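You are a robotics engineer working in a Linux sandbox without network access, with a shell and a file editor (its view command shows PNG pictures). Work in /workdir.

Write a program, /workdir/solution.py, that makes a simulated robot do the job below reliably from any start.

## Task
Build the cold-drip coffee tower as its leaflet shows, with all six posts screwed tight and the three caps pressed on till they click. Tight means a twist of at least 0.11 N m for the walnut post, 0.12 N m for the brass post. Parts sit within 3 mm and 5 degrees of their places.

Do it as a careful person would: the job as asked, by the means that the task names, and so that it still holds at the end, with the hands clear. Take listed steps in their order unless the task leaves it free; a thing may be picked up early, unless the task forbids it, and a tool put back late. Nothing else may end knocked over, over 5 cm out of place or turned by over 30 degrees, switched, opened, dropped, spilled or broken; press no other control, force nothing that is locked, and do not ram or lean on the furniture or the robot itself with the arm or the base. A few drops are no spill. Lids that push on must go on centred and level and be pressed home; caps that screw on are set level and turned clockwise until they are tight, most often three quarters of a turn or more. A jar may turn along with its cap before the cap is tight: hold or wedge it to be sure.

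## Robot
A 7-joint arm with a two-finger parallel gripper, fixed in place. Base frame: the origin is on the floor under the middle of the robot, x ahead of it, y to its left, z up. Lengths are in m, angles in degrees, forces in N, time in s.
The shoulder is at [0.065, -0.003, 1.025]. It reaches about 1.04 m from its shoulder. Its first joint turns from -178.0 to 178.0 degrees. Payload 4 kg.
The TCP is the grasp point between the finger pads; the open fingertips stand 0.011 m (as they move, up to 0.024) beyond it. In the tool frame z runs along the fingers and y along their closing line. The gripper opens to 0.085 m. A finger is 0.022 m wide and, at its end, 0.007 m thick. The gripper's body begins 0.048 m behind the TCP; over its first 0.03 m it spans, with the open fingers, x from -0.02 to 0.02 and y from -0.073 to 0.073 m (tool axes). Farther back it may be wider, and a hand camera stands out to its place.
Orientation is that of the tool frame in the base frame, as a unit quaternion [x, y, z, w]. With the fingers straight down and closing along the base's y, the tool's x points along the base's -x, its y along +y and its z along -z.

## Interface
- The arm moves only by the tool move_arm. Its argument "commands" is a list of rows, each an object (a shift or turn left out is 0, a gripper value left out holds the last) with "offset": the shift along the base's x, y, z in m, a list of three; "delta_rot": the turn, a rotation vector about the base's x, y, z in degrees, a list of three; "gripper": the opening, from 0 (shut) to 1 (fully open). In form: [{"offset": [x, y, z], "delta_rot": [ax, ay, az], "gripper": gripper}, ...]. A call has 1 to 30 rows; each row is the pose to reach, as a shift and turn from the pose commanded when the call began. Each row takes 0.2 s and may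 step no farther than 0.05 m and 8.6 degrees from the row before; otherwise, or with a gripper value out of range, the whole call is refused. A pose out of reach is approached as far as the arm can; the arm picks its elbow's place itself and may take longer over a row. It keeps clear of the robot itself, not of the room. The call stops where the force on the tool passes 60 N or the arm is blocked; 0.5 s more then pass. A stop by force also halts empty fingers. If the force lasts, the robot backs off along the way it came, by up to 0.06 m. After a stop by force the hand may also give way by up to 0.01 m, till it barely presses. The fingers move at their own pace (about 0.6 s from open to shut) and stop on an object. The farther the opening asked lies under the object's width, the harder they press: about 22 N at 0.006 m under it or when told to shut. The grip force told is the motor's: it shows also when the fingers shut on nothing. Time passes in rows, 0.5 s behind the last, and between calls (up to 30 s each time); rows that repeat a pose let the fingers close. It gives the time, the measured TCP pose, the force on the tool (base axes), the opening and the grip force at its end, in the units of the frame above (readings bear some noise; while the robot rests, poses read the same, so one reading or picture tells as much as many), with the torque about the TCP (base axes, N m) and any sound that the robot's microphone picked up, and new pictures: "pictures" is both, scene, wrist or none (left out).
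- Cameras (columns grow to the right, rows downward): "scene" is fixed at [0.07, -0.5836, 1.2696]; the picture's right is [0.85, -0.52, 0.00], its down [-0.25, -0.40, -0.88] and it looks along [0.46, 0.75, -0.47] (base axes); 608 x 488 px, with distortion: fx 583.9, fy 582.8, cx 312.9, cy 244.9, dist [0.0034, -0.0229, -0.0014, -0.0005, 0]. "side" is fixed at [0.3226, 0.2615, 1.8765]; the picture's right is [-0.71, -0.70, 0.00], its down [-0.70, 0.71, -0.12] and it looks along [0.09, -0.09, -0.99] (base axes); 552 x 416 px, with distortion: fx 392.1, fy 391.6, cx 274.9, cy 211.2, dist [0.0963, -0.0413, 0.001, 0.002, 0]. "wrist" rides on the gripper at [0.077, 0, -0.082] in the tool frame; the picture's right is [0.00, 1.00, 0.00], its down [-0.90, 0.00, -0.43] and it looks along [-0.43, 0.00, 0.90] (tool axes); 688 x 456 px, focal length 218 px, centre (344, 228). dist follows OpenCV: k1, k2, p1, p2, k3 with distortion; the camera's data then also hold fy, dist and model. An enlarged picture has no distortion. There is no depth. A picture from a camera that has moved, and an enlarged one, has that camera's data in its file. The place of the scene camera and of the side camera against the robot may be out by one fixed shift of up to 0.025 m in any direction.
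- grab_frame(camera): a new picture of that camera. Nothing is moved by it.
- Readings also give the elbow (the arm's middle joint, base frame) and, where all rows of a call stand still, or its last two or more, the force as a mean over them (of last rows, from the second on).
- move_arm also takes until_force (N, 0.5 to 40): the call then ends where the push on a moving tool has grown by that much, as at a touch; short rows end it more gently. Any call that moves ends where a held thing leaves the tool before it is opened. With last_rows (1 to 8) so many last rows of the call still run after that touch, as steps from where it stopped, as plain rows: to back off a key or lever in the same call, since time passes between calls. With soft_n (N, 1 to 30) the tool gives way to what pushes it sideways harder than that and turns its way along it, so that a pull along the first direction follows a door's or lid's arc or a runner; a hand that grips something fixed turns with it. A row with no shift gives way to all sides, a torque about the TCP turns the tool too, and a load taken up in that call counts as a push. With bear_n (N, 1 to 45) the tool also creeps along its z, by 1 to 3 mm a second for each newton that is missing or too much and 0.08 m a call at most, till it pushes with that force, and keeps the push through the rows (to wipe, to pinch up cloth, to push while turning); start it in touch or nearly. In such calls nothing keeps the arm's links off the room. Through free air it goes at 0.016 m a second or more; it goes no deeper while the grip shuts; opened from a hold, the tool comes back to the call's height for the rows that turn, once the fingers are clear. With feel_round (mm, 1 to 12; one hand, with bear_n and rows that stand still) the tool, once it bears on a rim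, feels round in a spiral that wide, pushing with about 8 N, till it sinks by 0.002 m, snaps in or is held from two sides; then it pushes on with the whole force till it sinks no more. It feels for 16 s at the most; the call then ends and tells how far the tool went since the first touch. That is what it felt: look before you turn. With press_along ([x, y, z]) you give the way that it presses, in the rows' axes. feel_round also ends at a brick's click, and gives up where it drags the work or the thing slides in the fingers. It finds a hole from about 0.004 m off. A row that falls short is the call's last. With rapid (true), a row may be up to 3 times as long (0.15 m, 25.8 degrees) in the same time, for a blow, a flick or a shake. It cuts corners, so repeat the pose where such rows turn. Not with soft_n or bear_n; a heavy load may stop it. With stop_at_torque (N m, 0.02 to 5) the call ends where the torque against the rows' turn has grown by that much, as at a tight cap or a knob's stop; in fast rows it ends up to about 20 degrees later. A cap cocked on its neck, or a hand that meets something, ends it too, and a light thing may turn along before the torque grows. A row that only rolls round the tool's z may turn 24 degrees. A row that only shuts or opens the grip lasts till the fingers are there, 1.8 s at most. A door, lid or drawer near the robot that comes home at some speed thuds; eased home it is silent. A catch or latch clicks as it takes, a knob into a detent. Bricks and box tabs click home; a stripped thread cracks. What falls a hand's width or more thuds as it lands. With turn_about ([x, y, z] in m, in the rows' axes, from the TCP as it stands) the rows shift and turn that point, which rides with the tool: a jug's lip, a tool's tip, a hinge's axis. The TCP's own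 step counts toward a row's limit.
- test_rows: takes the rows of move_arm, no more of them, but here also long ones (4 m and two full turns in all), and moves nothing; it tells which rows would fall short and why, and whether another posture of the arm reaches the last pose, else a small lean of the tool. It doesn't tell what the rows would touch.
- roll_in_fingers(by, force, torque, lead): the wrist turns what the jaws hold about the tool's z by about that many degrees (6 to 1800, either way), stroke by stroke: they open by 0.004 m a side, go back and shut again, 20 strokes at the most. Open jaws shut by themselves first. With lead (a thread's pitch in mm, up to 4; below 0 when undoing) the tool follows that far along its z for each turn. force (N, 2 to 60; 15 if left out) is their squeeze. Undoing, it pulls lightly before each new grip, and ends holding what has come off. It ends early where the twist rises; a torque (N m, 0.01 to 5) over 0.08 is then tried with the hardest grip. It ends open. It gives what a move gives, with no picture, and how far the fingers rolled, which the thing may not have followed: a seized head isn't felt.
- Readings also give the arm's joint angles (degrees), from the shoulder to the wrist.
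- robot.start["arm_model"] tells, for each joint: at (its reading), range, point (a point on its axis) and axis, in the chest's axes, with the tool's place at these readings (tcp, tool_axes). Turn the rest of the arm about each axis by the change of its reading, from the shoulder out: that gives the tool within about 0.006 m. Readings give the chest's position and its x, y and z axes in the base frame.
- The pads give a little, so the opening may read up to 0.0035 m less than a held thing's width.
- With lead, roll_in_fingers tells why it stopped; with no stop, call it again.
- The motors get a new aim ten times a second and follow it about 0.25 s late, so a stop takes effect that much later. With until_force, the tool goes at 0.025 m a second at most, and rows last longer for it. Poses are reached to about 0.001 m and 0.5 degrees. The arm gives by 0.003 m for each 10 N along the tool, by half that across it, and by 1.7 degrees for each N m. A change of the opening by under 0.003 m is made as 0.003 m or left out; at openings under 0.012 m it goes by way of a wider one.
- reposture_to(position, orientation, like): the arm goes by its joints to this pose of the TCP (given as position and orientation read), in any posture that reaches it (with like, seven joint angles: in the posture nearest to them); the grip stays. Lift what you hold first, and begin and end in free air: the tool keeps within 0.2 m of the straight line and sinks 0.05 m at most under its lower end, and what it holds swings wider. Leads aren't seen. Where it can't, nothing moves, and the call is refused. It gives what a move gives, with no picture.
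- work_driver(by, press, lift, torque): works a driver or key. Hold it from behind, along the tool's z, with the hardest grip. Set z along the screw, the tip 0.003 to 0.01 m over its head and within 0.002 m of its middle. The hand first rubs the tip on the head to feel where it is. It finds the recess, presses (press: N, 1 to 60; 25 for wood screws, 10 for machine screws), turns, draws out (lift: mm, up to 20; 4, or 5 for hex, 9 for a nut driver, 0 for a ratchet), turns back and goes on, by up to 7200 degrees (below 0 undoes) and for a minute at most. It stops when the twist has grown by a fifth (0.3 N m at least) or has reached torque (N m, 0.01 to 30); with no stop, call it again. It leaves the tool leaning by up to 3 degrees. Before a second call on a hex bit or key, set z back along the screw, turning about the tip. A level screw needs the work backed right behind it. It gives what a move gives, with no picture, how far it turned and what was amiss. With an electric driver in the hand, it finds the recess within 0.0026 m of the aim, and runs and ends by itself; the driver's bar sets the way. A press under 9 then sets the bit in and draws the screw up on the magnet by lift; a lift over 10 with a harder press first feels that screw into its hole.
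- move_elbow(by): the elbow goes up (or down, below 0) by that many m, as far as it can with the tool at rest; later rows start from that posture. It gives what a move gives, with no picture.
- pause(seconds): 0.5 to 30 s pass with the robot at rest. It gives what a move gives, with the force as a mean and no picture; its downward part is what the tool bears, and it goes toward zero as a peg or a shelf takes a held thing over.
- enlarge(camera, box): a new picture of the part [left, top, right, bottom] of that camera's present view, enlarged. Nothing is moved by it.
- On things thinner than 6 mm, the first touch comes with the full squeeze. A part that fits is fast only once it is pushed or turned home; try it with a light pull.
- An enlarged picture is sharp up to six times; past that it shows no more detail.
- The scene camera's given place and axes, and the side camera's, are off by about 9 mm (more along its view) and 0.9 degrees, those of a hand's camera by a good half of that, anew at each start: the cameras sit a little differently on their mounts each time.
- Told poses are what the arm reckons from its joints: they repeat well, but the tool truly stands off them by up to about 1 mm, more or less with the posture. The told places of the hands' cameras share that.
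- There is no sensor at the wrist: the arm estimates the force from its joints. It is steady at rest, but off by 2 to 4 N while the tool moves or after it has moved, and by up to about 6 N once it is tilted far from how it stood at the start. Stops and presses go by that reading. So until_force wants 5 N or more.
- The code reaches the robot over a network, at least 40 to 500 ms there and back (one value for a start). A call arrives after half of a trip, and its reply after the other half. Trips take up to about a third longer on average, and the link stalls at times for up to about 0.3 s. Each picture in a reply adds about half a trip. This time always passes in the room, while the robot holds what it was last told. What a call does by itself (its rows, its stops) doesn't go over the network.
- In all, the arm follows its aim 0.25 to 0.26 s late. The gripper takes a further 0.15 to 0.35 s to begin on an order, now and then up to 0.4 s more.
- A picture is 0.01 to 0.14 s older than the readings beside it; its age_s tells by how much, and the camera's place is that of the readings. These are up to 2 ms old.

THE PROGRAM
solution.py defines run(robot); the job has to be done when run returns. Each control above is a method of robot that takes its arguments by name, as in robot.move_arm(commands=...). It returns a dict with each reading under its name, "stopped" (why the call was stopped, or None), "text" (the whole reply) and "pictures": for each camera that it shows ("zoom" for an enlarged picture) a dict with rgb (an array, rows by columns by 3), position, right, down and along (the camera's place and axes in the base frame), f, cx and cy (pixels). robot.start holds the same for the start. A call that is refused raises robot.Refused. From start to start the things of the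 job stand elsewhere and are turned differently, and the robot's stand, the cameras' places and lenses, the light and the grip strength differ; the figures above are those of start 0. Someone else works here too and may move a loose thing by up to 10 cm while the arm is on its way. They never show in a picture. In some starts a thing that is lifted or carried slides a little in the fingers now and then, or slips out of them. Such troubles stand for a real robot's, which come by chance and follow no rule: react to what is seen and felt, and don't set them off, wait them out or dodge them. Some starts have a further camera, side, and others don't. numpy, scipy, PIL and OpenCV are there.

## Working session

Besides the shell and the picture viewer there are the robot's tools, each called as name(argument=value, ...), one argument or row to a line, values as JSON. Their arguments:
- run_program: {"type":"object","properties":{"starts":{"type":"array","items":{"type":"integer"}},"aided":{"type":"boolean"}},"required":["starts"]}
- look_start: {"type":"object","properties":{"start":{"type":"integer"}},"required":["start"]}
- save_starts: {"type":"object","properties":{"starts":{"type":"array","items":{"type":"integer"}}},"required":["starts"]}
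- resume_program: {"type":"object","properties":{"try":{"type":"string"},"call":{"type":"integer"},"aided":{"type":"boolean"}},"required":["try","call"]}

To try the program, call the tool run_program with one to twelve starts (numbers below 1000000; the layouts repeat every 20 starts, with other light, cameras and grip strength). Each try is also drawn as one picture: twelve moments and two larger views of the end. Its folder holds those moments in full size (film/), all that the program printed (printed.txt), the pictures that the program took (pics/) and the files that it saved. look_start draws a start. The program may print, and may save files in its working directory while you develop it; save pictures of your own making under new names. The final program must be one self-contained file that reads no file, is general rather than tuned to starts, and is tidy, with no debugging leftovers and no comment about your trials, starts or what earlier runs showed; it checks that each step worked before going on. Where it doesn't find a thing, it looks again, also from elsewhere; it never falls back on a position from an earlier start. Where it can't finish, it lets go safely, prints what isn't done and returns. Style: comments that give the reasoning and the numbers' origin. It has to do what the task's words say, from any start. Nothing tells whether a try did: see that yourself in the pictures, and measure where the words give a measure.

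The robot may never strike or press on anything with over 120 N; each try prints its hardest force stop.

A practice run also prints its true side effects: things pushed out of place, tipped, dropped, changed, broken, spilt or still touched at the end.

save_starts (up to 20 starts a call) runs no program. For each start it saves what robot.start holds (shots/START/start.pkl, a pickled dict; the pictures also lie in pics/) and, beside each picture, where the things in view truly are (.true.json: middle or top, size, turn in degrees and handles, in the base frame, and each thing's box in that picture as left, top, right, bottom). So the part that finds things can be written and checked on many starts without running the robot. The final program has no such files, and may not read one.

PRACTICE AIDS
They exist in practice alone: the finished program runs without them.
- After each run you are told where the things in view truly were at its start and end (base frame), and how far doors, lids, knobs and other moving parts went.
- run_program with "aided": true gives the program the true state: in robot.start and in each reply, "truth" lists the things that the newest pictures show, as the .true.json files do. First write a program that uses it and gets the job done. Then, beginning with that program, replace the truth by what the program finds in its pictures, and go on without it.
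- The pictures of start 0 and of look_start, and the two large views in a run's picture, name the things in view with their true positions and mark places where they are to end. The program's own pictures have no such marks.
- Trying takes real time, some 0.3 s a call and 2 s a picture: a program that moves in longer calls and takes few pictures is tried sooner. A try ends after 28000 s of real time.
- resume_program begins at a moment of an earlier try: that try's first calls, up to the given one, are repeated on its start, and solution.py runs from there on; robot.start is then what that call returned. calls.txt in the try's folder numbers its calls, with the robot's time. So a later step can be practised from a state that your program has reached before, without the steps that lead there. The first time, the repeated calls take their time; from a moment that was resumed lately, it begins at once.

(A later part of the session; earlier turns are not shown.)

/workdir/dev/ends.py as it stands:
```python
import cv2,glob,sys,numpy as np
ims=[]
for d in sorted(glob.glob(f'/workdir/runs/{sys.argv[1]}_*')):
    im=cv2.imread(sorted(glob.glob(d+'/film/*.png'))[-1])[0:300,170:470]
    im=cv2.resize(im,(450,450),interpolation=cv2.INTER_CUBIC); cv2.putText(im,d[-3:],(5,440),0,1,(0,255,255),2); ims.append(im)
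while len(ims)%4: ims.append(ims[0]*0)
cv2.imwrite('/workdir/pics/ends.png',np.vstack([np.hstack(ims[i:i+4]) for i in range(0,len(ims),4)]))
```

run_program(
  starts=[140,141,142,143,144,145,146,147,148,149,150,151],
)

```text
start 140: the simulator could not run this start; take another

start 141: the program ran to its end; ended at 1652 s after 352 calls; force stops 0; side effects: none; picture: runs/024_start141/film.png
truly, at the start (base frame, m): tower base middle [0.57, 0.25, 0.767], turned -90.0 degrees; ring shelf middle [0.518, 0.06, 0.771], turned -90.0 degrees; ring shelf middle [0.69, 0.06, 0.771], turned -90.0 degrees; blue-banded beaker middle [0.618, 0.681, 0.785], turned 13.0 degrees; beaker lid middle [0.49, -0.063, 0.766], turned -90.0 degrees; steel filter cup middle [0.635, 0.395, 0.793], turned -90.0 degrees; drip screen middle [0.58, -0.063, 0.799], turned -90.0 degrees; amber water jar middle [0.635, 0.47, 0.805], turned -90.0 degrees; jar lid middle [0.675, -0.063, 0.774], turned -90.0 degrees; walnut post middle [0.465, 0.565, 0.823], turned -90.0 degrees; brass post middle [0.53, 0.565, 0.819], turned -90.0 degrees; post cap middle [0.719, 0.228, 0.76], turned 79.0 degrees; walnut post middle [0.465, 0.505, 0.823], turned -90.0 degrees; brass post middle [0.53, 0.505, 0.819], turned -90.0 degrees; post cap middle [0.515, 0.39, 0.768], turned 0.0 degrees; walnut post middle [0.465, 0.445, 0.823], turned -90.0 degrees
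truly, at the end (base frame, m): tower base middle [0.57, 0.25, 0.767], turned -90.0 degrees; ring shelf middle [0.571, 0.25, 0.885], turned -90.0 degrees; ring shelf middle [0.571, 0.25, 1.0], turned -90.0 degrees; blue-banded beaker middle [0.57, 0.25, 0.807], turned 73.0 degrees; beaker lid middle [0.571, 0.249, 0.843], turned -89.0 degrees; steel filter cup middle [0.572, 0.251, 0.899], turned -119.0 degrees; drip screen middle [0.571, 0.251, 0.91], turned -60.0 degrees; amber water jar middle [0.57, 0.25, 1.012], turned -104.0 degrees; jar lid middle [0.57, 0.25, 1.069], turned -60.0 degrees; walnut post middle [0.539, 0.197, 0.837], turned -98.0 degrees; brass post middle [0.539, 0.197, 0.951], turned -124.0 degrees; post cap middle [0.54, 0.197, 1.016], turned 64.0 degrees; walnut post middle [0.539, 0.303, 0.837], turned -100.0 degrees; brass post middle [0.539, 0.303, 0.951], turned -122.0 degrees; post cap middle [0.631, 0.25, 1.016], turned -44.0 degrees; walnut post middle [0.631, 0.25, 0.837], turned -98.0 degrees
Step 1 of 17 is done: beaker.
Step 2 of 17 is done: beaker lid.
Step 3 of 17 is done: walnut post.
Step 4 of 17 is done: walnut post.
Step 5 of 17 is done: walnut post.
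Step 6 of 17 is done: shelf.
Step 7 of 17 is done: filter cup.
Step 8 of 17 is done: drip screen.
Step 9 of 17 is done: brass post.
Step 10 of 17 is done: brass post.
Step 11 of 17 is done: brass post.
Step 12 of 17 is done: shelf.
Step 13 of 17 is done: cap.
Step 14 of 17 is done: cap.
Step 15 of 17 is done: cap.
Step 16 of 17 is done: jar.
Step 17 of 17 is done: jar lid.
The tower is built.

start 142: the program ran to its end; ended at 1641 s after 375 calls; force stops 0; side effects: none; picture: runs/024_start142/film.png
truly, at the start (base frame, m): tower base middle [0.57, 0.2, 0.767], turned -90.0 degrees; ring shelf middle [0.518, 0.01, 0.771], turned -90.0 degrees; ring shelf middle [0.69, 0.01, 0.771], turned -90.0 degrees; blue-banded beaker middle [0.654, 0.632, 0.785], turned -22.0 degrees; beaker lid middle [0.49, -0.113, 0.766], turned -90.0 degrees; steel filter cup middle [0.635, 0.345, 0.793], turned -90.0 degrees; drip screen middle [0.58, -0.113, 0.799], turned -90.0 degrees; amber water jar middle [0.635, 0.42, 0.805], turned -90.0 degrees; jar lid middle [0.675, -0.113, 0.774], turned -90.0 degrees; walnut post middle [0.465, 0.515, 0.823], turned -90.0 degrees; brass post middle [0.53, 0.515, 0.819], turned -90.0 degrees; post cap middle [0.438, 0.241, 0.76], turned 114.0 degrees; walnut post middle [0.465, 0.455, 0.823], turned -90.0 degrees; brass post middle [0.53, 0.455, 0.819], turned -90.0 degrees; post cap middle [0.522, 0.312, 0.768], turned 55.0 degrees; walnut post middle [0.465, 0.395, 0.823], turned -90.0 degrees
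truly, at the end (base frame, m): tower base middle [0.57, 0.2, 0.767], turned -90.0 degrees; ring shelf middle [0.571, 0.2, 1.0], turned -90.0 degrees; ring shelf middle [0.571, 0.2, 0.885], turned -90.0 degrees; blue-banded beaker middle [0.57, 0.2, 0.807], turned -112.0 degrees; beaker lid middle [0.571, 0.2, 0.843], turned -104.0 degrees; steel filter cup middle [0.571, 0.2, 0.899], turned -135.0 degrees; drip screen middle [0.57, 0.199, 0.91], turned -45.0 degrees; amber water jar middle [0.571, 0.2, 1.012], turned -104.0 degrees; jar lid middle [0.571, 0.2, 1.069], turned -60.0 degrees; walnut post middle [0.54, 0.147, 0.837], turned -112.0 degrees; brass post middle [0.54, 0.147, 0.951], turned -136.0 degrees; post cap middle [0.631, 0.2, 1.016], turned 9.0 degrees; walnut post middle [0.539, 0.253, 0.837], turned -99.0 degrees; brass post middle [0.539, 0.253, 0.951], turned -115.0 degrees; post cap middle [0.539, 0.253, 1.016], turned -35.0 degrees; walnut post middle [0.631, 0.2, 0.837], turned -116.0 degrees
Step 1 of 17 is done: beaker.
  the fingers did not get hold of the beaker lid
Step 2 of 17 is done: beaker lid.
Step 3 of 17 is done: walnut post.
Step 4 of 17 is done: walnut post.
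Step 5 of 17 is done: walnut post.
Step 6 of 17 is done: shelf.
Step 7 of 17 is done: filter cup.
Step 8 of 17 is done: drip screen.
Step 9 of 17 is done: brass post.
Step 10 of 17 is done: brass post.
Step 11 of 17 is done: brass post.
Step 12 of 17 is done: shelf.
Step 13 of 17 is done: cap.
Step 14 of 17 is done: cap.
Step 15 of 17 is done: cap.
Step 16 of 17 is done: jar.
Step 17 of 17 is done: jar lid.
The tower is built.

start 143: the program ran to its end; ended at 1600 s after 354 calls; force stops 0; side effects: none; picture: runs/024_start143/film.png
truly, at the start (base frame, m): tower base middle [0.62, 0.2, 0.767], turned -90.0 degrees; ring shelf middle [0.568, 0.01, 0.771], turned -90.0 degrees; ring shelf middle [0.74, 0.01, 0.771], turned -90.0 degrees; blue-banded beaker middle [0.685, 0.505, 0.793], turned -90.0 degrees; beaker lid middle [0.54, -0.113, 0.766], turned -90.0 degrees; steel filter cup middle [0.685, 0.345, 0.793], turned -90.0 degrees; drip screen middle [0.63, -0.113, 0.799], turned -90.0 degrees; amber water jar middle [0.685, 0.42, 0.805], turned -90.0 degrees; jar lid middle [0.725, -0.113, 0.774], turned -90.0 degrees; walnut post middle [0.515, 0.515, 0.823], turned -90.0 degrees; brass post middle [0.58, 0.515, 0.819], turned -90.0 degrees; post cap middle [0.491, 0.315, 0.768], turned 106.0 degrees; walnut post middle [0.515, 0.455, 0.823], turned -90.0 degrees; brass post middle [0.58, 0.455, 0.819], turned -90.0 degrees; post cap middle [0.569, 0.327, 0.768], turned 119.0 degrees; walnut post middle [0.515, 0.395, 0.823], turned -90.0 degrees
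truly, at the end (base frame, m): tower base middle [0.62, 0.2, 0.767], turned -90.0 degrees; ring shelf middle [0.621, 0.2, 0.885], turned -90.0 degrees; ring shelf middle [0.621, 0.2, 1.0], turned -90.0 degrees; blue-banded beaker middle [0.621, 0.2, 0.807], turned -134.0 degrees; beaker lid middle [0.621, 0.2, 0.843], turned -105.0 degrees; steel filter cup middle [0.621, 0.201, 0.899], turned -135.0 degrees; drip screen middle [0.62, 0.2, 0.91], turned -59.0 degrees; amber water jar middle [0.621, 0.2, 1.012], turned -105.0 degrees; jar lid middle [0.622, 0.2, 1.069], turned -60.0 degrees; walnut post middle [0.59, 0.147, 0.837], turned -112.0 degrees; brass post middle [0.59, 0.147, 0.951], turned -137.0 degrees; post cap middle [0.681, 0.2, 1.016], turned 91.0 degrees; walnut post middle [0.589, 0.253, 0.837], turned -101.0 degrees; brass post middle [0.589, 0.253, 0.951], turned -118.0 degrees; post cap middle [0.589, 0.253, 1.016], turned 45.0 degrees; walnut post middle [0.681, 0.2, 0.837], turned -109.0 degrees
Step 1 of 17 is done: beaker.
Step 2 of 17 is done: beaker lid.
Step 3 of 17 is done: walnut post.
Step 4 of 17 is done: walnut post.
Step 5 of 17 is done: walnut post.
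Step 6 of 17 is done: shelf.
Step 7 of 17 is done: filter cup.
Step 8 of 17 is done: drip screen.
Step 9 of 17 is done: brass post.
Step 10 of 17 is done: brass post.
Step 11 of 17 is done: brass post.
Step 12 of 17 is done: shelf.
Step 13 of 17 is done: cap.
Step 14 of 17 is done: cap.
Step 15 of 17 is done: cap.
Step 16 of 17 is done: jar.
Step 17 of 17 is done: jar lid.
The tower is built.

start 144: the program ran to its end; ended at 1650 s after 384 calls; force stops 0; side effects: none; picture: runs/024_start144/film.png
truly, at the start (base frame, m): tower base middle [0.52, 0.1, 0.767], turned -90.0 degrees; ring shelf middle [0.468, -0.09, 0.771], turned -90.0 degrees; ring shelf middle [0.64, -0.09, 0.771], turned -90.0 degrees; blue-banded beaker middle [0.387, 0.497, 0.785], turned -25.0 degrees; beaker lid middle [0.44, -0.213, 0.766], turned -90.0 degrees; steel filter cup middle [0.585, 0.245, 0.793], turned -90.0 degrees; drip screen middle [0.53, -0.213, 0.799], turned -90.0 degrees; amber water jar middle [0.585, 0.32, 0.805], turned -90.0 degrees; jar lid middle [0.715, -0.21, 0.774], turned 87.0 degrees; walnut post middle [0.415, 0.415, 0.823], turned -90.0 degrees; brass post middle [0.48, 0.415, 0.819], turned -90.0 degrees; post cap middle [0.372, 0.075, 0.76], turned -171.0 degrees; walnut post middle [0.415, 0.355, 0.823], turned -90.0 degrees; brass post middle [0.48, 0.355, 0.819], turned -90.0 degrees; post cap middle [0.465, 0.24, 0.768], turned 0.0 degrees; walnut post middle [0.415, 0.295, 0.823], turned -90.0 degrees
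truly, at the end (base frame, m): tower base middle [0.52, 0.099, 0.767], turned -90.0 degrees; ring shelf middle [0.52, 0.1, 0.885], turned -90.0 degrees; ring shelf middle [0.521, 0.1, 1.0], turned -90.0 degrees; blue-banded beaker middle [0.52, 0.1, 0.807], turned -70.0 degrees; beaker lid middle [0.521, 0.101, 0.843], turned -30.0 degrees; steel filter cup middle [0.52, 0.1, 0.899], turned -135.0 degrees; drip screen middle [0.519, 0.099, 0.91], turned -45.0 degrees; amber water jar middle [0.521, 0.1, 1.012], turned -104.0 degrees; jar lid middle [0.522, 0.1, 1.069], turned 117.0 degrees; walnut post middle [0.49, 0.046, 0.837], turned -117.0 degrees; brass post middle [0.49, 0.046, 0.951], turned -156.0 degrees; post cap middle [0.581, 0.1, 1.016], turned 39.0 degrees; walnut post middle [0.489, 0.152, 0.837], turned -147.0 degrees; brass post middle [0.489, 0.152, 0.951], turned -132.0 degrees; post cap middle [0.489, 0.152, 1.016], turned -55.0 degrees; walnut post middle [0.581, 0.1, 0.837], turned -115.0 degrees
  the beaker is not where it was seen
Step 1 of 17 is done: beaker.
Step 2 of 17 is done: beaker lid.
Step 3 of 17 is done: walnut post.
Step 4 of 17 is done: walnut post.
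Step 5 of 17 is done: walnut post.
Step 6 of 17 is done: shelf.
Step 7 of 17 is done: filter cup.
Step 8 of 17 is done: drip screen.
Step 9 of 17 is done: brass post.
Step 10 of 17 is done: brass post.
Step 11 of 17 is done: brass post.
Step 12 of 17 is done: shelf.
Step 13 of 17 is done: cap.
Step 14 of 17 is done: cap.
Step 15 of 17 is done: cap.
Step 16 of 17 is done: jar.
Step 17 of 17 is done: jar lid.
The tower is built.

start 145: the program ran to its end; ended at 1221 s after 314 calls; force stops 0; side effects: none; picture: runs/024_start145/film.png
truly, at the start (base frame, m): tower base middle [0.62, 0.1, 0.767], turned -90.0 degrees; ring shelf middle [0.568, -0.09, 0.771], turned -90.0 degrees; ring shelf middle [0.74, -0.09, 0.771], turned -90.0 degrees; blue-banded beaker middle [0.685, 0.405, 0.793], turned -90.0 degrees; beaker lid middle [0.54, -0.213, 0.766], turned -90.0 degrees; steel filter cup middle [0.685, 0.245, 0.793], turned -90.0 degrees; drip screen middle [0.63, -0.213, 0.799], turned -90.0 degrees; amber water jar middle [0.685, 0.32, 0.805], turned -90.0 degrees; jar lid middle [0.725, -0.213, 0.774], turned -90.0 degrees; walnut post middle [0.515, 0.415, 0.823], turned -90.0 degrees; brass post middle [0.58, 0.415, 0.819], turned -90.0 degrees; post cap middle [0.558, 0.212, 0.768], turned 123.0 degrees; walnut post middle [0.515, 0.355, 0.823], turned -90.0 degrees; brass post middle [0.58, 0.355, 0.819], turned -90.0 degrees; post cap middle [0.619, 0.279, 0.768], turned -166.0 degrees; walnut post middle [0.515, 0.295, 0.823], turned -90.0 degrees
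truly, at the end (base frame, m): tower base middle [0.619, 0.1, 0.767], turned -89.0 degrees; ring shelf middle [0.62, 0.1, 0.885], turned -89.0 degrees; ring shelf middle [0.74, -0.09, 0.771], turned -90.0 degrees; blue-banded beaker middle [0.62, 0.1, 0.807], turned -135.0 degrees; beaker lid middle [0.621, 0.1, 0.843], turned -29.0 degrees; steel filter cup middle [0.62, 0.1, 0.899], turned -134.0 degrees; drip screen middle [0.62, 0.1, 0.911], turned -59.0 degrees; amber water jar middle [0.685, 0.32, 0.805], turned -90.0 degrees; jar lid middle [0.725, -0.213, 0.774], turned -90.0 degrees; walnut post middle [0.59, 0.047, 0.837], turned -115.0 degrees; brass post middle [0.58, 0.415, 0.819], turned -90.0 degrees; post cap middle [0.558, 0.212, 0.768], turned 123.0 degrees; walnut post middle [0.588, 0.153, 0.837], turned -156.0 degrees; brass post middle [0.58, 0.355, 0.819], turned -90.0 degrees; post cap middle [0.619, 0.279, 0.768], turned -166.0 degrees; walnut post middle [0.68, 0.101, 0.837], turned -115.0 degrees
Step 1 of 17 is done: beaker.
Step 2 of 17 is done: beaker lid.
Step 3 of 17 is done: walnut post.
Step 4 of 17 is done: walnut post.
Step 5 of 17 is done: walnut post.
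Step 6 of 17 is done: shelf.
Step 7 of 17 is done: filter cup.
Step 8 of 17 is done: drip screen.
  the part slipped out of the fingers
  the hand cannot get at the brass post
  the hand cannot get at the brass post
  the hand cannot get at the brass post
  the hand cannot get at the brass post
  the hand cannot get at the brass post
Giving up, as 6 attempts have failed.  Not done: brass post, brass post, brass post, shelf, cap, cap, cap, jar, jar lid

start 146: the program ran to its end; ended at 2461 s after 535 calls; force stops 0; side effects: drip tip0 on the floor; picture: runs/024_start146/film.png
truly, at the start (base frame, m): tower base middle [0.57, 0.2, 0.767], turned -90.0 degrees; ring shelf middle [0.536, 0.011, 0.771], turned -90.0 degrees; ring shelf middle [0.708, 0.011, 0.771], turned -90.0 degrees; blue-banded beaker middle [0.766, 0.256, 0.785], turned 116.0 degrees; beaker lid middle [0.508, -0.112, 0.766], turned -90.0 degrees; steel filter cup middle [0.635, 0.345, 0.793], turned -90.0 degrees; drip screen middle [0.598, -0.112, 0.799], turned -90.0 degrees; amber water jar middle [0.635, 0.42, 0.805], turned -90.0 degrees; jar lid middle [0.693, -0.112, 0.774], turned -90.0 degrees; walnut post middle [0.465, 0.515, 0.823], turned -90.0 degrees; brass post middle [0.53, 0.515, 0.819], turned -90.0 degrees; post cap middle [0.443, 0.269, 0.76], turned -39.0 degrees; walnut post middle [0.465, 0.455, 0.823], turned -90.0 degrees; brass post middle [0.53, 0.455, 0.819], turned -90.0 degrees; post cap middle [0.515, 0.34, 0.768], turned 0.0 degrees; walnut post middle [0.465, 0.395, 0.823], turned -90.0 degrees
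truly, at the end (base frame, m): tower base middle [0.57, 0.2, 0.767], turned -90.0 degrees; ring shelf middle [0.57, 0.2, 0.885], turned -90.0 degrees; ring shelf middle [0.57, 0.199, 1.0], turned -89.0 degrees; blue-banded beaker middle [0.571, 0.2, 0.807], turned 120.0 degrees; beaker lid middle [0.57, 0.201, 0.843], turned -30.0 degrees; steel filter cup middle [0.571, 0.2, 0.899], turned -140.0 degrees; drip screen middle [0.571, 0.2, 0.91], turned -45.0 degrees; amber water jar middle [0.635, 0.42, 0.805], turned -90.0 degrees; jar lid middle [0.693, -0.112, 0.774], turned -90.0 degrees; walnut post middle [0.54, 0.147, 0.837], turned -113.0 degrees; brass post middle [0.54, 0.147, 0.951], turned -139.0 degrees; post cap middle [0.148, -0.317, 0.009], turned 159.0 degrees; walnut post middle [0.539, 0.252, 0.837], turned -143.0 degrees; brass post middle [0.539, 0.252, 0.951], turned -118.0 degrees; post cap middle [0.631, 0.2, 1.016], turned -60.0 degrees; walnut post middle [0.631, 0.2, 0.837], turned -114.0 degrees
Step 1 of 17 is done: beaker.
Step 2 of 17 is done: beaker lid.
Step 3 of 17 is done: walnut post.
Step 4 of 17 is done: walnut post.
Step 5 of 17 is done: walnut post.
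Step 6 of 17 is done: shelf.
Step 7 of 17 is done: filter cup.
Step 8 of 17 is done: drip screen.
Step 9 of 17 is done: brass post.
Step 10 of 17 is done: brass post.
Step 11 of 17 is done: brass post.
Step 12 of 17 is done: shelf.
  the part slipped out of the fingers
  the cap is not where it was seen
Step 13 of 17 is done: cap.
Step 14 of 17 is done: cap.
  the cap is not where it was seen
  the cap is not where it was seen
  the cap is not where it was seen
  the cap is not where it was seen
  the cap is not where it was seen
  the cap is not where it was seen
Giving up, as 6 attempts have failed.  Not done: cap, jar, jar lid

start 147: the program ran to its end; ended at 1694 s after 374 calls; force stops 0; side effects: none; picture: runs/024_start147/film.png
truly, at the start (base frame, m): tower base middle [0.62, 0.1, 0.767], turned -90.0 degrees; ring shelf middle [0.568, -0.09, 0.771], turned -90.0 degrees; ring shelf middle [0.74, -0.09, 0.771], turned -90.0 degrees; blue-banded beaker middle [0.684, 0.491, 0.785], turned 114.0 degrees; beaker lid middle [0.54, -0.213, 0.766], turned -90.0 degrees; steel filter cup middle [0.685, 0.245, 0.793], turned -90.0 degrees; drip screen middle [0.63, -0.213, 0.799], turned -90.0 degrees; amber water jar middle [0.685, 0.32, 0.805], turned -90.0 degrees; jar lid middle [0.725, -0.213, 0.774], turned -90.0 degrees; walnut post middle [0.515, 0.415, 0.823], turned -90.0 degrees; brass post middle [0.58, 0.415, 0.819], turned -90.0 degrees; post cap middle [0.784, 0.339, 0.76], turned -151.0 degrees; walnut post middle [0.515, 0.355, 0.823], turned -90.0 degrees; brass post middle [0.58, 0.355, 0.819], turned -90.0 degrees; post cap middle [0.58, 0.262, 0.768], turned 164.0 degrees; walnut post middle [0.515, 0.295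, 0.823], turned -90.0 degrees
truly, at the end (base frame, m): tower base middle [0.62, 0.101, 0.767], turned -89.0 degrees; ring shelf middle [0.621, 0.101, 0.885], turned -89.0 degrees; ring shelf middle [0.621, 0.101, 1.0], turned -89.0 degrees; blue-banded beaker middle [0.621, 0.101, 0.807], turned 86.0 degrees; beaker lid middle [0.621, 0.102, 0.843], turned -30.0 degrees; steel filter cup middle [0.621, 0.101, 0.899], turned -133.0 degrees; drip screen middle [0.62, 0.101, 0.91], turned -58.0 degrees; amber water jar middle [0.622, 0.101, 1.012], turned -104.0 degrees; jar lid middle [0.622, 0.101, 1.069], turned -49.0 degrees; walnut post middle [0.59, 0.048, 0.837], turned -112.0 degrees; brass post middle [0.59, 0.048, 0.951], turned -155.0 degrees; post cap middle [0.59, 0.048, 1.016], turned 165.0 degrees; walnut post middle [0.589, 0.153, 0.837], turned -142.0 degrees; brass post middle [0.589, 0.153, 0.951], turned -130.0 degrees; post cap middle [0.681, 0.102, 1.016], turned -165.0 degrees; walnut post middle [0.681, 0.102, 0.837], turned -113.0 degrees
Step 1 of 17 is done: beaker.
Step 2 of 17 is done: beaker lid.
Step 3 of 17 is done: walnut post.
Step 4 of 17 is done: walnut post.
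Step 5 of 17 is done: walnut post.
Step 6 of 17 is done: shelf.
Step 7 of 17 is done: filter cup.
Step 8 of 17 is done: drip screen.
Step 9 of 17 is done: brass post.
Step 10 of 17 is done: brass post.
Step 11 of 17 is done: brass post.
Step 12 of 17 is done: shelf.
Step 13 of 17 is done: cap.
Step 14 of 17 is done: cap.
Step 15 of 17 is done: cap.
Step 16 of 17 is done: jar.
  the jar lid is not where it was seen
Step 17 of 17 is done: jar lid.
The tower is built.

start 148: the program ran to its end; ended at 1592 s after 357 calls; force stops 0; side effects: none; picture: runs/024_start148/film.png
truly, at the start (base frame, m): tower base middle [0.57, 0.1, 0.767], turned -90.0 degrees; ring shelf middle [0.518, -0.09, 0.771], turned -90.0 degrees; ring shelf middle [0.69, -0.09, 0.771], turned -90.0 degrees; blue-banded beaker middle [0.605, 0.475, 0.79], turned 103.0 degrees; beaker lid middle [0.49, -0.213, 0.766], turned -90.0 degrees; steel filter cup middle [0.635, 0.245, 0.793], turned -90.0 degrees; drip screen middle [0.58, -0.213, 0.799], turned -90.0 degrees; amber water jar middle [0.635, 0.32, 0.805], turned -90.0 degrees; jar lid middle [0.761, 0.086, 0.766], turned 157.0 degrees; walnut post middle [0.465, 0.415, 0.823], turned -90.0 degrees; brass post middle [0.53, 0.415, 0.819], turned -90.0 degrees; post cap middle [0.723, 0.239, 0.76], turned -137.0 degrees; walnut post middle [0.465, 0.355, 0.823], turned -90.0 degrees; brass post middle [0.53, 0.355, 0.819], turned -90.0 degrees; post cap middle [0.515, 0.228, 0.768], turned 84.0 degrees; walnut post middle [0.465, 0.295, 0.823], turned -90.0 degrees
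truly, at the end (base frame, m): tower base middle [0.57, 0.1, 0.767], turned -89.0 degrees; ring shelf middle [0.57, 0.101, 0.885], turned -90.0 degrees; ring shelf middle [0.57, 0.1, 1.0], turned -89.0 degrees; blue-banded beaker middle [0.57, 0.1, 0.807], turned 42.0 degrees; beaker lid middle [0.571, 0.101, 0.843], turned -30.0 degrees; steel filter cup middle [0.571, 0.101, 0.899], turned -135.0 degrees; drip screen middle [0.571, 0.101, 0.91], turned -60.0 degrees; amber water jar middle [0.571, 0.099, 1.012], turned -104.0 degrees; jar lid middle [0.571, 0.099, 1.069], turned 173.0 degrees; walnut post middle [0.54, 0.047, 0.837], turned -112.0 degrees; brass post middle [0.54, 0.047, 0.951], turned -151.0 degrees; post cap middle [0.54, 0.047, 1.016], turned -151.0 degrees; walnut post middle [0.538, 0.153, 0.837], turned -145.0 degrees; brass post middle [0.538, 0.153, 0.951], turned -132.0 degrees; post cap middle [0.631, 0.101, 1.016], turned 24.0 degrees; walnut post middle [0.631, 0.101, 0.837], turned -113.0 degrees
Step 1 of 17 is done: beaker.
Step 2 of 17 is done: beaker lid.
Step 3 of 17 is done: walnut post.
Step 4 of 17 is done: walnut post.
Step 5 of 17 is done: walnut post.
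Step 6 of 17 is done: shelf.
Step 7 of 17 is done: filter cup.
Step 8 of 17 is done: drip screen.
Step 9 of 17 is done: brass post.
Step 10 of 17 is done: brass post.
Step 11 of 17 is done: brass post.
Step 12 of 17 is done: shelf.
Step 13 of 17 is done: cap.
Step 14 of 17 is done: cap.
Step 15 of 17 is done: cap.
Step 16 of 17 is done: jar.
Step 17 of 17 is done: jar lid.
The tower is built.

start 149: the program ran to its end; ended at 1583 s after 339 calls; force stops 0; side effects: none; picture: runs/024_start149/film.png
truly, at the start (base frame, m): tower base middle [0.57, 0.15, 0.767], turned -90.0 degrees; ring shelf middle [0.518, -0.04, 0.771], turned -90.0 degrees; ring shelf middle [0.69, -0.04, 0.771], turned -90.0 degrees; blue-banded beaker middle [0.777, 0.245, 0.785], turned 178.0 degrees; beaker lid middle [0.49, -0.163, 0.766], turned -90.0 degrees; steel filter cup middle [0.643, 0.291, 0.793], turned -90.0 degrees; drip screen middle [0.58, -0.163, 0.799], turned -90.0 degrees; amber water jar middle [0.643, 0.366, 0.805], turned -90.0 degrees; jar lid middle [0.675, -0.163, 0.774], turned -90.0 degrees; walnut post middle [0.473, 0.461, 0.823], turned -90.0 degrees; brass post middle [0.538, 0.461, 0.819], turned -90.0 degrees; post cap middle [0.438, 0.094, 0.76], turned 54.0 degrees; walnut post middle [0.473, 0.401, 0.823], turned -90.0 degrees; brass post middle [0.538, 0.401, 0.819], turned -90.0 degrees; post cap middle [0.523, 0.286, 0.768], turned 0.0 degrees; walnut post middle [0.473, 0.341, 0.823], turned -90.0 degrees
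truly, at the end (base frame, m): tower base middle [0.57, 0.15, 0.767], turned -90.0 degrees; ring shelf middle [0.571, 0.15, 0.885], turned -90.0 degrees; ring shelf middle [0.57, 0.149, 1.0], turned -89.0 degrees; blue-banded beaker middle [0.57, 0.149, 0.807], turned 179.0 degrees; beaker lid middle [0.57, 0.149, 0.843], turned -30.0 degrees; steel filter cup middle [0.57, 0.151, 0.899], turned -135.0 degrees; drip screen middle [0.569, 0.151, 0.91], turned -59.0 degrees; amber water jar middle [0.57, 0.149, 1.012], turned -104.0 degrees; jar lid middle [0.57, 0.15, 1.069], turned -60.0 degrees; walnut post middle [0.539, 0.097, 0.837], turned -112.0 degrees; brass post middle [0.539, 0.097, 0.951], turned -138.0 degrees; post cap middle [0.631, 0.15, 1.016], turned -171.0 degrees; walnut post middle [0.539, 0.202, 0.837], turned -146.0 degrees; brass post middle [0.539, 0.202, 0.951], turned -132.0 degrees; post cap middle [0.539, 0.202, 1.016], turned -59.0 degrees; walnut post middle [0.631, 0.15, 0.837], turned -112.0 degrees
Step 1 of 17 is done: beaker.
Step 2 of 17 is done: beaker lid.
Step 3 of 17 is done: walnut post.
Step 4 of 17 is done: walnut post.
Step 5 of 17 is done: walnut post.
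Step 6 of 17 is done: shelf.
Step 7 of 17 is done: filter cup.
Step 8 of 17 is done: drip screen.
Step 9 of 17 is done: brass post.
Step 10 of 17 is done: brass post.
Step 11 of 17 is done: brass post.
Step 12 of 17 is done: shelf.
Step 13 of 17 is done: cap.
Step 14 of 17 is done: cap.
Step 15 of 17 is done: cap.
Step 16 of 17 is done: jar.
Step 17 of 17 is done: jar lid.
The tower is built.

start 150: the program ran to its end; ended at 1753 s after 360 calls; force stops 0; side effects: none; picture: runs/024_start150/film.png
truly, at the start (base frame, m): tower base middle [0.62, 0.1, 0.767], turned -90.0 degrees; ring shelf middle [0.568, -0.09, 0.771], turned -90.0 degrees; ring shelf middle [0.74, -0.09, 0.771], turned -90.0 degrees; blue-banded beaker middle [0.838, 0.413, 0.785], turned -169.0 degrees; beaker lid middle [0.54, -0.213, 0.766], turned -90.0 degrees; steel filter cup middle [0.685, 0.245, 0.793], turned -90.0 degrees; drip screen middle [0.63, -0.213, 0.799], turned -90.0 degrees; amber water jar middle [0.685, 0.32, 0.805], turned -90.0 degrees; jar lid middle [0.725, -0.213, 0.774], turned -90.0 degrees; walnut post middle [0.515, 0.415, 0.823], turned -90.0 degrees; brass post middle [0.58, 0.415, 0.819], turned -90.0 degrees; post cap middle [0.74, 0.068, 0.76], turned 144.0 degrees; walnut post middle [0.515, 0.355, 0.823], turned -90.0 degrees; brass post middle [0.58, 0.355, 0.819], turned -90.0 degrees; post cap middle [0.565, 0.24, 0.768], turned 0.0 degrees; walnut post middle [0.515, 0.295, 0.823], turned -90.0 degrees
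truly, at the end (base frame, m): tower base middle [0.62, 0.101, 0.767], turned -90.0 degrees; ring shelf middle [0.621, 0.101, 0.885], turned -90.0 degrees; ring shelf middle [0.62, 0.101, 1.0], turned -89.0 degrees; blue-banded beaker middle [0.62, 0.101, 0.807], turned -110.0 degrees; beaker lid middle [0.62, 0.102, 0.843], turned -28.0 degrees; steel filter cup middle [0.622, 0.102, 0.899], turned -135.0 degrees; drip screen middle [0.621, 0.103, 0.91], turned -60.0 degrees; amber water jar middle [0.621, 0.101, 1.012], turned -104.0 degrees; jar lid middle [0.62, 0.102, 1.069], turned -59.0 degrees; walnut post middle [0.59, 0.048, 0.837], turned -113.0 degrees; brass post middle [0.59, 0.048, 0.951], turned -156.0 degrees; post cap middle [0.589, 0.153, 1.016], turned 153.0 degrees; walnut post middle [0.589, 0.153, 0.837], turned -142.0 degrees; brass post middle [0.589, 0.153, 0.951], turned -128.0 degrees; post cap middle [0.681, 0.101, 1.016], turned -60.0 degrees; walnut post middle [0.681, 0.101, 0.837], turned -114.0 degrees
Step 1 of 17 is done: beaker.
Step 2 of 17 is done: beaker lid.
Step 3 of 17 is done: walnut post.
Step 4 of 17 is done: walnut post.
Step 5 of 17 is done: walnut post.
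Step 6 of 17 is done: shelf.
Step 7 of 17 is done: filter cup.
Step 8 of 17 is done: drip screen.
Step 9 of 17 is done: brass post.
Step 10 of 17 is done: brass post.
Step 11 of 17 is done: brass post.
Step 12 of 17 is done: shelf.
Step 13 of 17 is done: cap.
Step 14 of 17 is done: cap.
Step 15 of 17 is done: cap.
Step 16 of 17 is done: jar.
Step 17 of 17 is done: jar lid.
The tower is built.

start 151: the program ran to its end; ended at 1756 s after 404 calls; force stops 0; side effects: none; picture: runs/024_start151/film.png
truly, at the start (base frame, m): tower base middle [0.57, 0.2, 0.767], turned -90.0 degrees; ring shelf middle [0.518, 0.01, 0.771], turned -90.0 degrees; ring shelf middle [0.69, 0.01, 0.771], turned -90.0 degrees; blue-banded beaker middle [0.637, 0.651, 0.785], turned -57.0 degrees; beaker lid middle [0.49, -0.113, 0.766], turned -90.0 degrees; steel filter cup middle [0.635, 0.345, 0.793], turned -90.0 degrees; drip screen middle [0.58, -0.113, 0.799], turned -90.0 degrees; amber water jar middle [0.635, 0.42, 0.805], turned -90.0 degrees; jar lid middle [0.675, -0.113, 0.774], turned -90.0 degrees; walnut post middle [0.465, 0.515, 0.823], turned -90.0 degrees; brass post middle [0.53, 0.515, 0.819], turned -90.0 degrees; post cap middle [0.736, 0.338, 0.76], turned -171.0 degrees; walnut post middle [0.465, 0.455, 0.823], turned -90.0 degrees; brass post middle [0.53, 0.455, 0.819], turned -90.0 degrees; post cap middle [0.515, 0.34, 0.768], turned 0.0 degrees; walnut post middle [0.465, 0.395, 0.823], turned -90.0 degrees
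truly, at the end (base frame, m): tower base middle [0.57, 0.2, 0.767], turned -90.0 degrees; ring shelf middle [0.57, 0.2, 0.885], turned -90.0 degrees; ring shelf middle [0.571, 0.199, 1.0], turned -90.0 degrees; blue-banded beaker middle [0.57, 0.199, 0.807], turned -131.0 degrees; beaker lid middle [0.57, 0.199, 0.843], turned -105.0 degrees; steel filter cup middle [0.57, 0.2, 0.899], turned -135.0 degrees; drip screen middle [0.569, 0.199, 0.91], turned -46.0 degrees; amber water jar middle [0.57, 0.199, 1.012], turned -106.0 degrees; jar lid middle [0.57, 0.199, 1.069], turned -60.0 degrees; walnut post middle [0.539, 0.147, 0.837], turned -113.0 degrees; brass post middle [0.539, 0.147, 0.951], turned -136.0 degrees; post cap middle [0.539, 0.147, 1.016], turned 175.0 degrees; walnut post middle [0.539, 0.252, 0.837], turned -142.0 degrees; brass post middle [0.539, 0.252, 0.951], turned -111.0 degrees; post cap middle [0.631, 0.2, 1.016], turned -44.0 degrees; walnut post middle [0.631, 0.2, 0.837], turned -116.0 degrees
  the part slipped out of the fingers
Step 1 of 17 is done: beaker.
Step 2 of 17 is done: beaker lid.
Step 3 of 17 is done: walnut post.
Step 4 of 17 is done: walnut post.
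Step 5 of 17 is done: walnut post.
Step 6 of 17 is done: shelf.
Step 7 of 17 is done: filter cup.
Step 8 of 17 is done: drip screen.
Step 9 of 17 is done: brass post.
Step 10 of 17 is done: brass post.
Step 11 of 17 is done: brass post.
Step 12 of 17 is done: shelf.
Step 13 of 17 is done: cap.
Step 14 of 17 is done: cap.
  the cap is not where it was seen
Step 15 of 17 is done: cap.
Step 16 of 17 is done: jar.
Step 17 of 17 is done: jar lid.
The tower is built.
```

```bash
cd /workdir; export OMP_NUM_THREADS=1 OPENBLAS_NUM_THREADS=1; cmp solution.py /tmp/solution_run024.py && echo same; python dev/ends.py 024; ls runs | tail -15; cat runs/024_start145/printed.txt | tail -40; echo ------; cat runs/024_start146/printed.txt | tail -40
```

```text
same
023_start103
023_start117
023_start118
024_start140
024_start141
024_start142
024_start143
024_start144
024_start145
024_start146
024_start147
024_start148
024_start149
024_start150
024_start151
Step 1 of 17 is done: beaker.
Step 2 of 17 is done: beaker lid.
Step 3 of 17 is done: walnut post.
Step 4 of 17 is done: walnut post.
Step 5 of 17 is done: walnut post.
Step 6 of 17 is done: shelf.
Step 7 of 17 is done: filter cup.
Step 8 of 17 is done: drip screen.
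  the part slipped out of the fingers
  the hand cannot get at the brass post
  the hand cannot get at the brass post
  the hand cannot get at the brass post
  the hand cannot get at the brass post
  the hand cannot get at the brass post
Giving up, as 6 attempts have failed.  Not done: brass post, brass post, brass post, shelf, cap, cap, cap, jar, jar lid
------
Step 1 of 17 is done: beaker.
Step 2 of 17 is done: beaker lid.
Step 3 of 17 is done: walnut post.
Step 4 of 17 is done: walnut post.
Step 5 of 17 is done: walnut post.
Step 6 of 17 is done: shelf.
Step 7 of 17 is done: filter cup.
Step 8 of 17 is done: drip screen.
Step 9 of 17 is done: brass post.
Step 10 of 17 is done: brass post.
Step 11 of 17 is done: brass post.
Step 12 of 17 is done: shelf.
  the part slipped out of the fingers
  the cap is not where it was seen
Step 13 of 17 is done: cap.
Step 14 of 17 is done: cap.
  the cap is not where it was seen
  the cap is not where it was seen
  the cap is not where it was seen
  the cap is not where it was seen
  the cap is not where it was seen
  the cap is not where it was seen
Giving up, as 6 attempts have failed.  Not done: cap, jar, jar lidTraceback (most recent call last):
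  File "/workdir/dev/ends.py", line 4, in <module>
    im=cv2.imread(sorted(glob.glob(d+'/film/*.png'))[-1])[0:300,170:470]
                  ~~~~~~~~~~~~~~~~~~~~~~~~~~~~~~~~~~^^^^
IndexError: list index out of range
```

View /workdir/pics/ends.png

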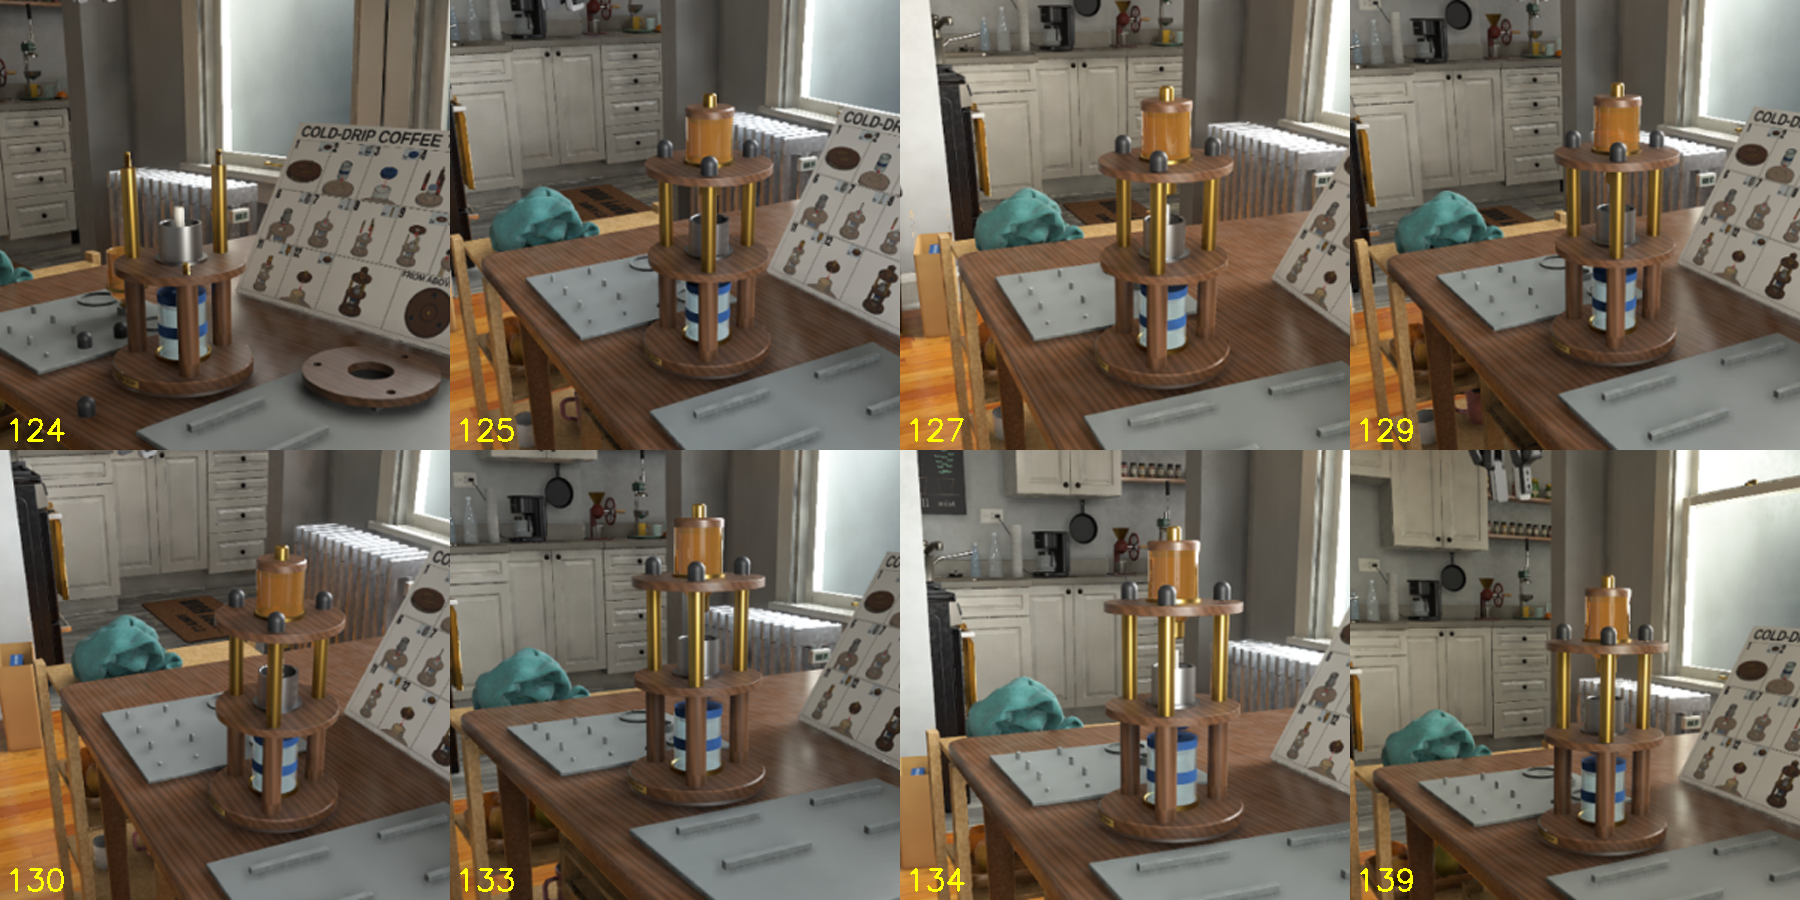

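```bash
cd /workdir; export OMP_NUM_THREADS=1 OPENBLAS_NUM_THREADS=1; cat dev/ends.py; cat dev/pv.py; python - <<'E'
import cv2,glob,numpy as np
ims=[]
for d in sorted(glob.glob('runs/024_start*')):
    f=sorted(glob.glob(d+'/film/*.png'))
    if not f: continue
    im=cv2.resize(cv2.imread(f[-1])[0:300,170:470],(450,450),interpolation=cv2.INTER_CUBIC)
    cv2.putText(im,d[-3:],(8,440),0,1,(0,255,255),2); ims.append(im)
while len(ims)%4: ims.append(np.zeros_like(ims[0]))
cv2.imwrite('pics/ends.png',np.vstack([np.hstack(ims[i:i+4]) for i in range(0,len(ims),4)]))
E
tail -45 runs/024_start145/calls.txt | cut -c1-230; ls runs/024_start145/pics | tail -30
```

```text
import cv2,glob,sys,numpy as np
ims=[]
for d in sorted(glob.glob(f'/workdir/runs/{sys.argv[1]}_*')):
    im=cv2.imread(sorted(glob.glob(d+'/film/*.png'))[-1])[0:300,170:470]
    im=cv2.resize(im,(450,450),interpolation=cv2.INTER_CUBIC); cv2.putText(im,d[-3:],(5,440),0,1,(0,255,255),2); ims.append(im)
while len(ims)%4: ims.append(ims[0]*0)
cv2.imwrite('/workdir/pics/ends.png',np.vstack([np.hstack(ims[i:i+4]) for i in range(0,len(ims),4)]))
import sys,cv2,glob,numpy as np
ims=[]
for a in sys.argv[1:]:
    if '_' in a: d='/workdir/runs/'+a; continue
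    lo,hi=map(int,(a+'-'+a).split('-')[:2])
    for n,f in zip([int(l.split()[0]) for l in open(d+'/calls.txt') if 'enlarge' in l],sorted(glob.glob(d+'/pics/*_zoom.png'))):
        if lo<=n<=hi:
            im=cv2.imread(f); cv2.putText(im,f'{d[-3:]} call {n}',(5,25),0,0.8,(0,255,255),2); ims.append(im)
cols=3 if len(ims)!=4 else 2; w=620
ims=[cv2.resize(i,(w,int(w*0.663)),interpolation=cv2.INTER_AREA) for i in ims]
while len(ims)%cols: ims.append(ims[0]*0)
cv2.imwrite('/workdir/pics/a.png',np.vstack([np.hstack(ims[i:i+cols]) for i in range(0,len(ims),cols)]))
270 1084.8 s enlarge
271 1087.7 s move_arm
272 1087.7 s enlarge
273 1090.0 s move_arm
274 1090.1 s enlarge
275 1093.0 s move_arm
276 1093.1 s enlarge
277 1095.9 s move_arm
278 1096.0 s enlarge
279 1098.9 s move_arm
280 1099.0 s enlarge
281 1101.9 s move_arm
282 1101.9 s enlarge
283 1119.0 s move_arm
284 1122.0 s move_arm
285 1122.1 s enlarge
286 1126.6 s move_arm
287 1126.7 s enlarge
288 1144.4 s move_arm
289 1148.1 s reposture_to
290 1149.7 s move_arm
291 1149.8 s enlarge
292 1152.5 s move_arm
293 1152.6 s enlarge
294 1155.4 s move_arm
295 1155.5 s enlarge
296 1158.4 s move_arm
297 1158.5 s enlarge
298 1160.8 s move_arm
299 1160.8 s enlarge
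300 1163.7 s move_arm
301 1163.8 s enlarge
302 1166.8 s move_arm
303 1166.8 s enlarge
304 1169.7 s move_arm
305 1169.8 s enlarge
306 1172.7 s move_arm
307 1172.8 s enlarge
308 1190.6 s move_arm
309 1194.0 s move_arm
310 1194.1 s enlarge
311 1198.6 s move_arm
312 1198.7 s enlarge
313 1215.8 s move_arm
314 1220.8 s move_arm
319_zoom.json
319_zoom.png
321_zoom.json
321_zoom.png
325_zoom.json
325_zoom.png
327_zoom.json
327_zoom.png
331_zoom.json
331_zoom.png
333_zoom.json
333_zoom.png
335_zoom.json
335_zoom.png
337_zoom.json
337_zoom.png
339_zoom.json
339_zoom.png
341_zoom.json
341_zoom.png
343_zoom.json
343_zoom.png
345_zoom.json
345_zoom.png
347_zoom.json
347_zoom.png
351_zoom.json
351_zoom.png
353_zoom.json
353_zoom.png
```

View /workdir/pics/ends.png

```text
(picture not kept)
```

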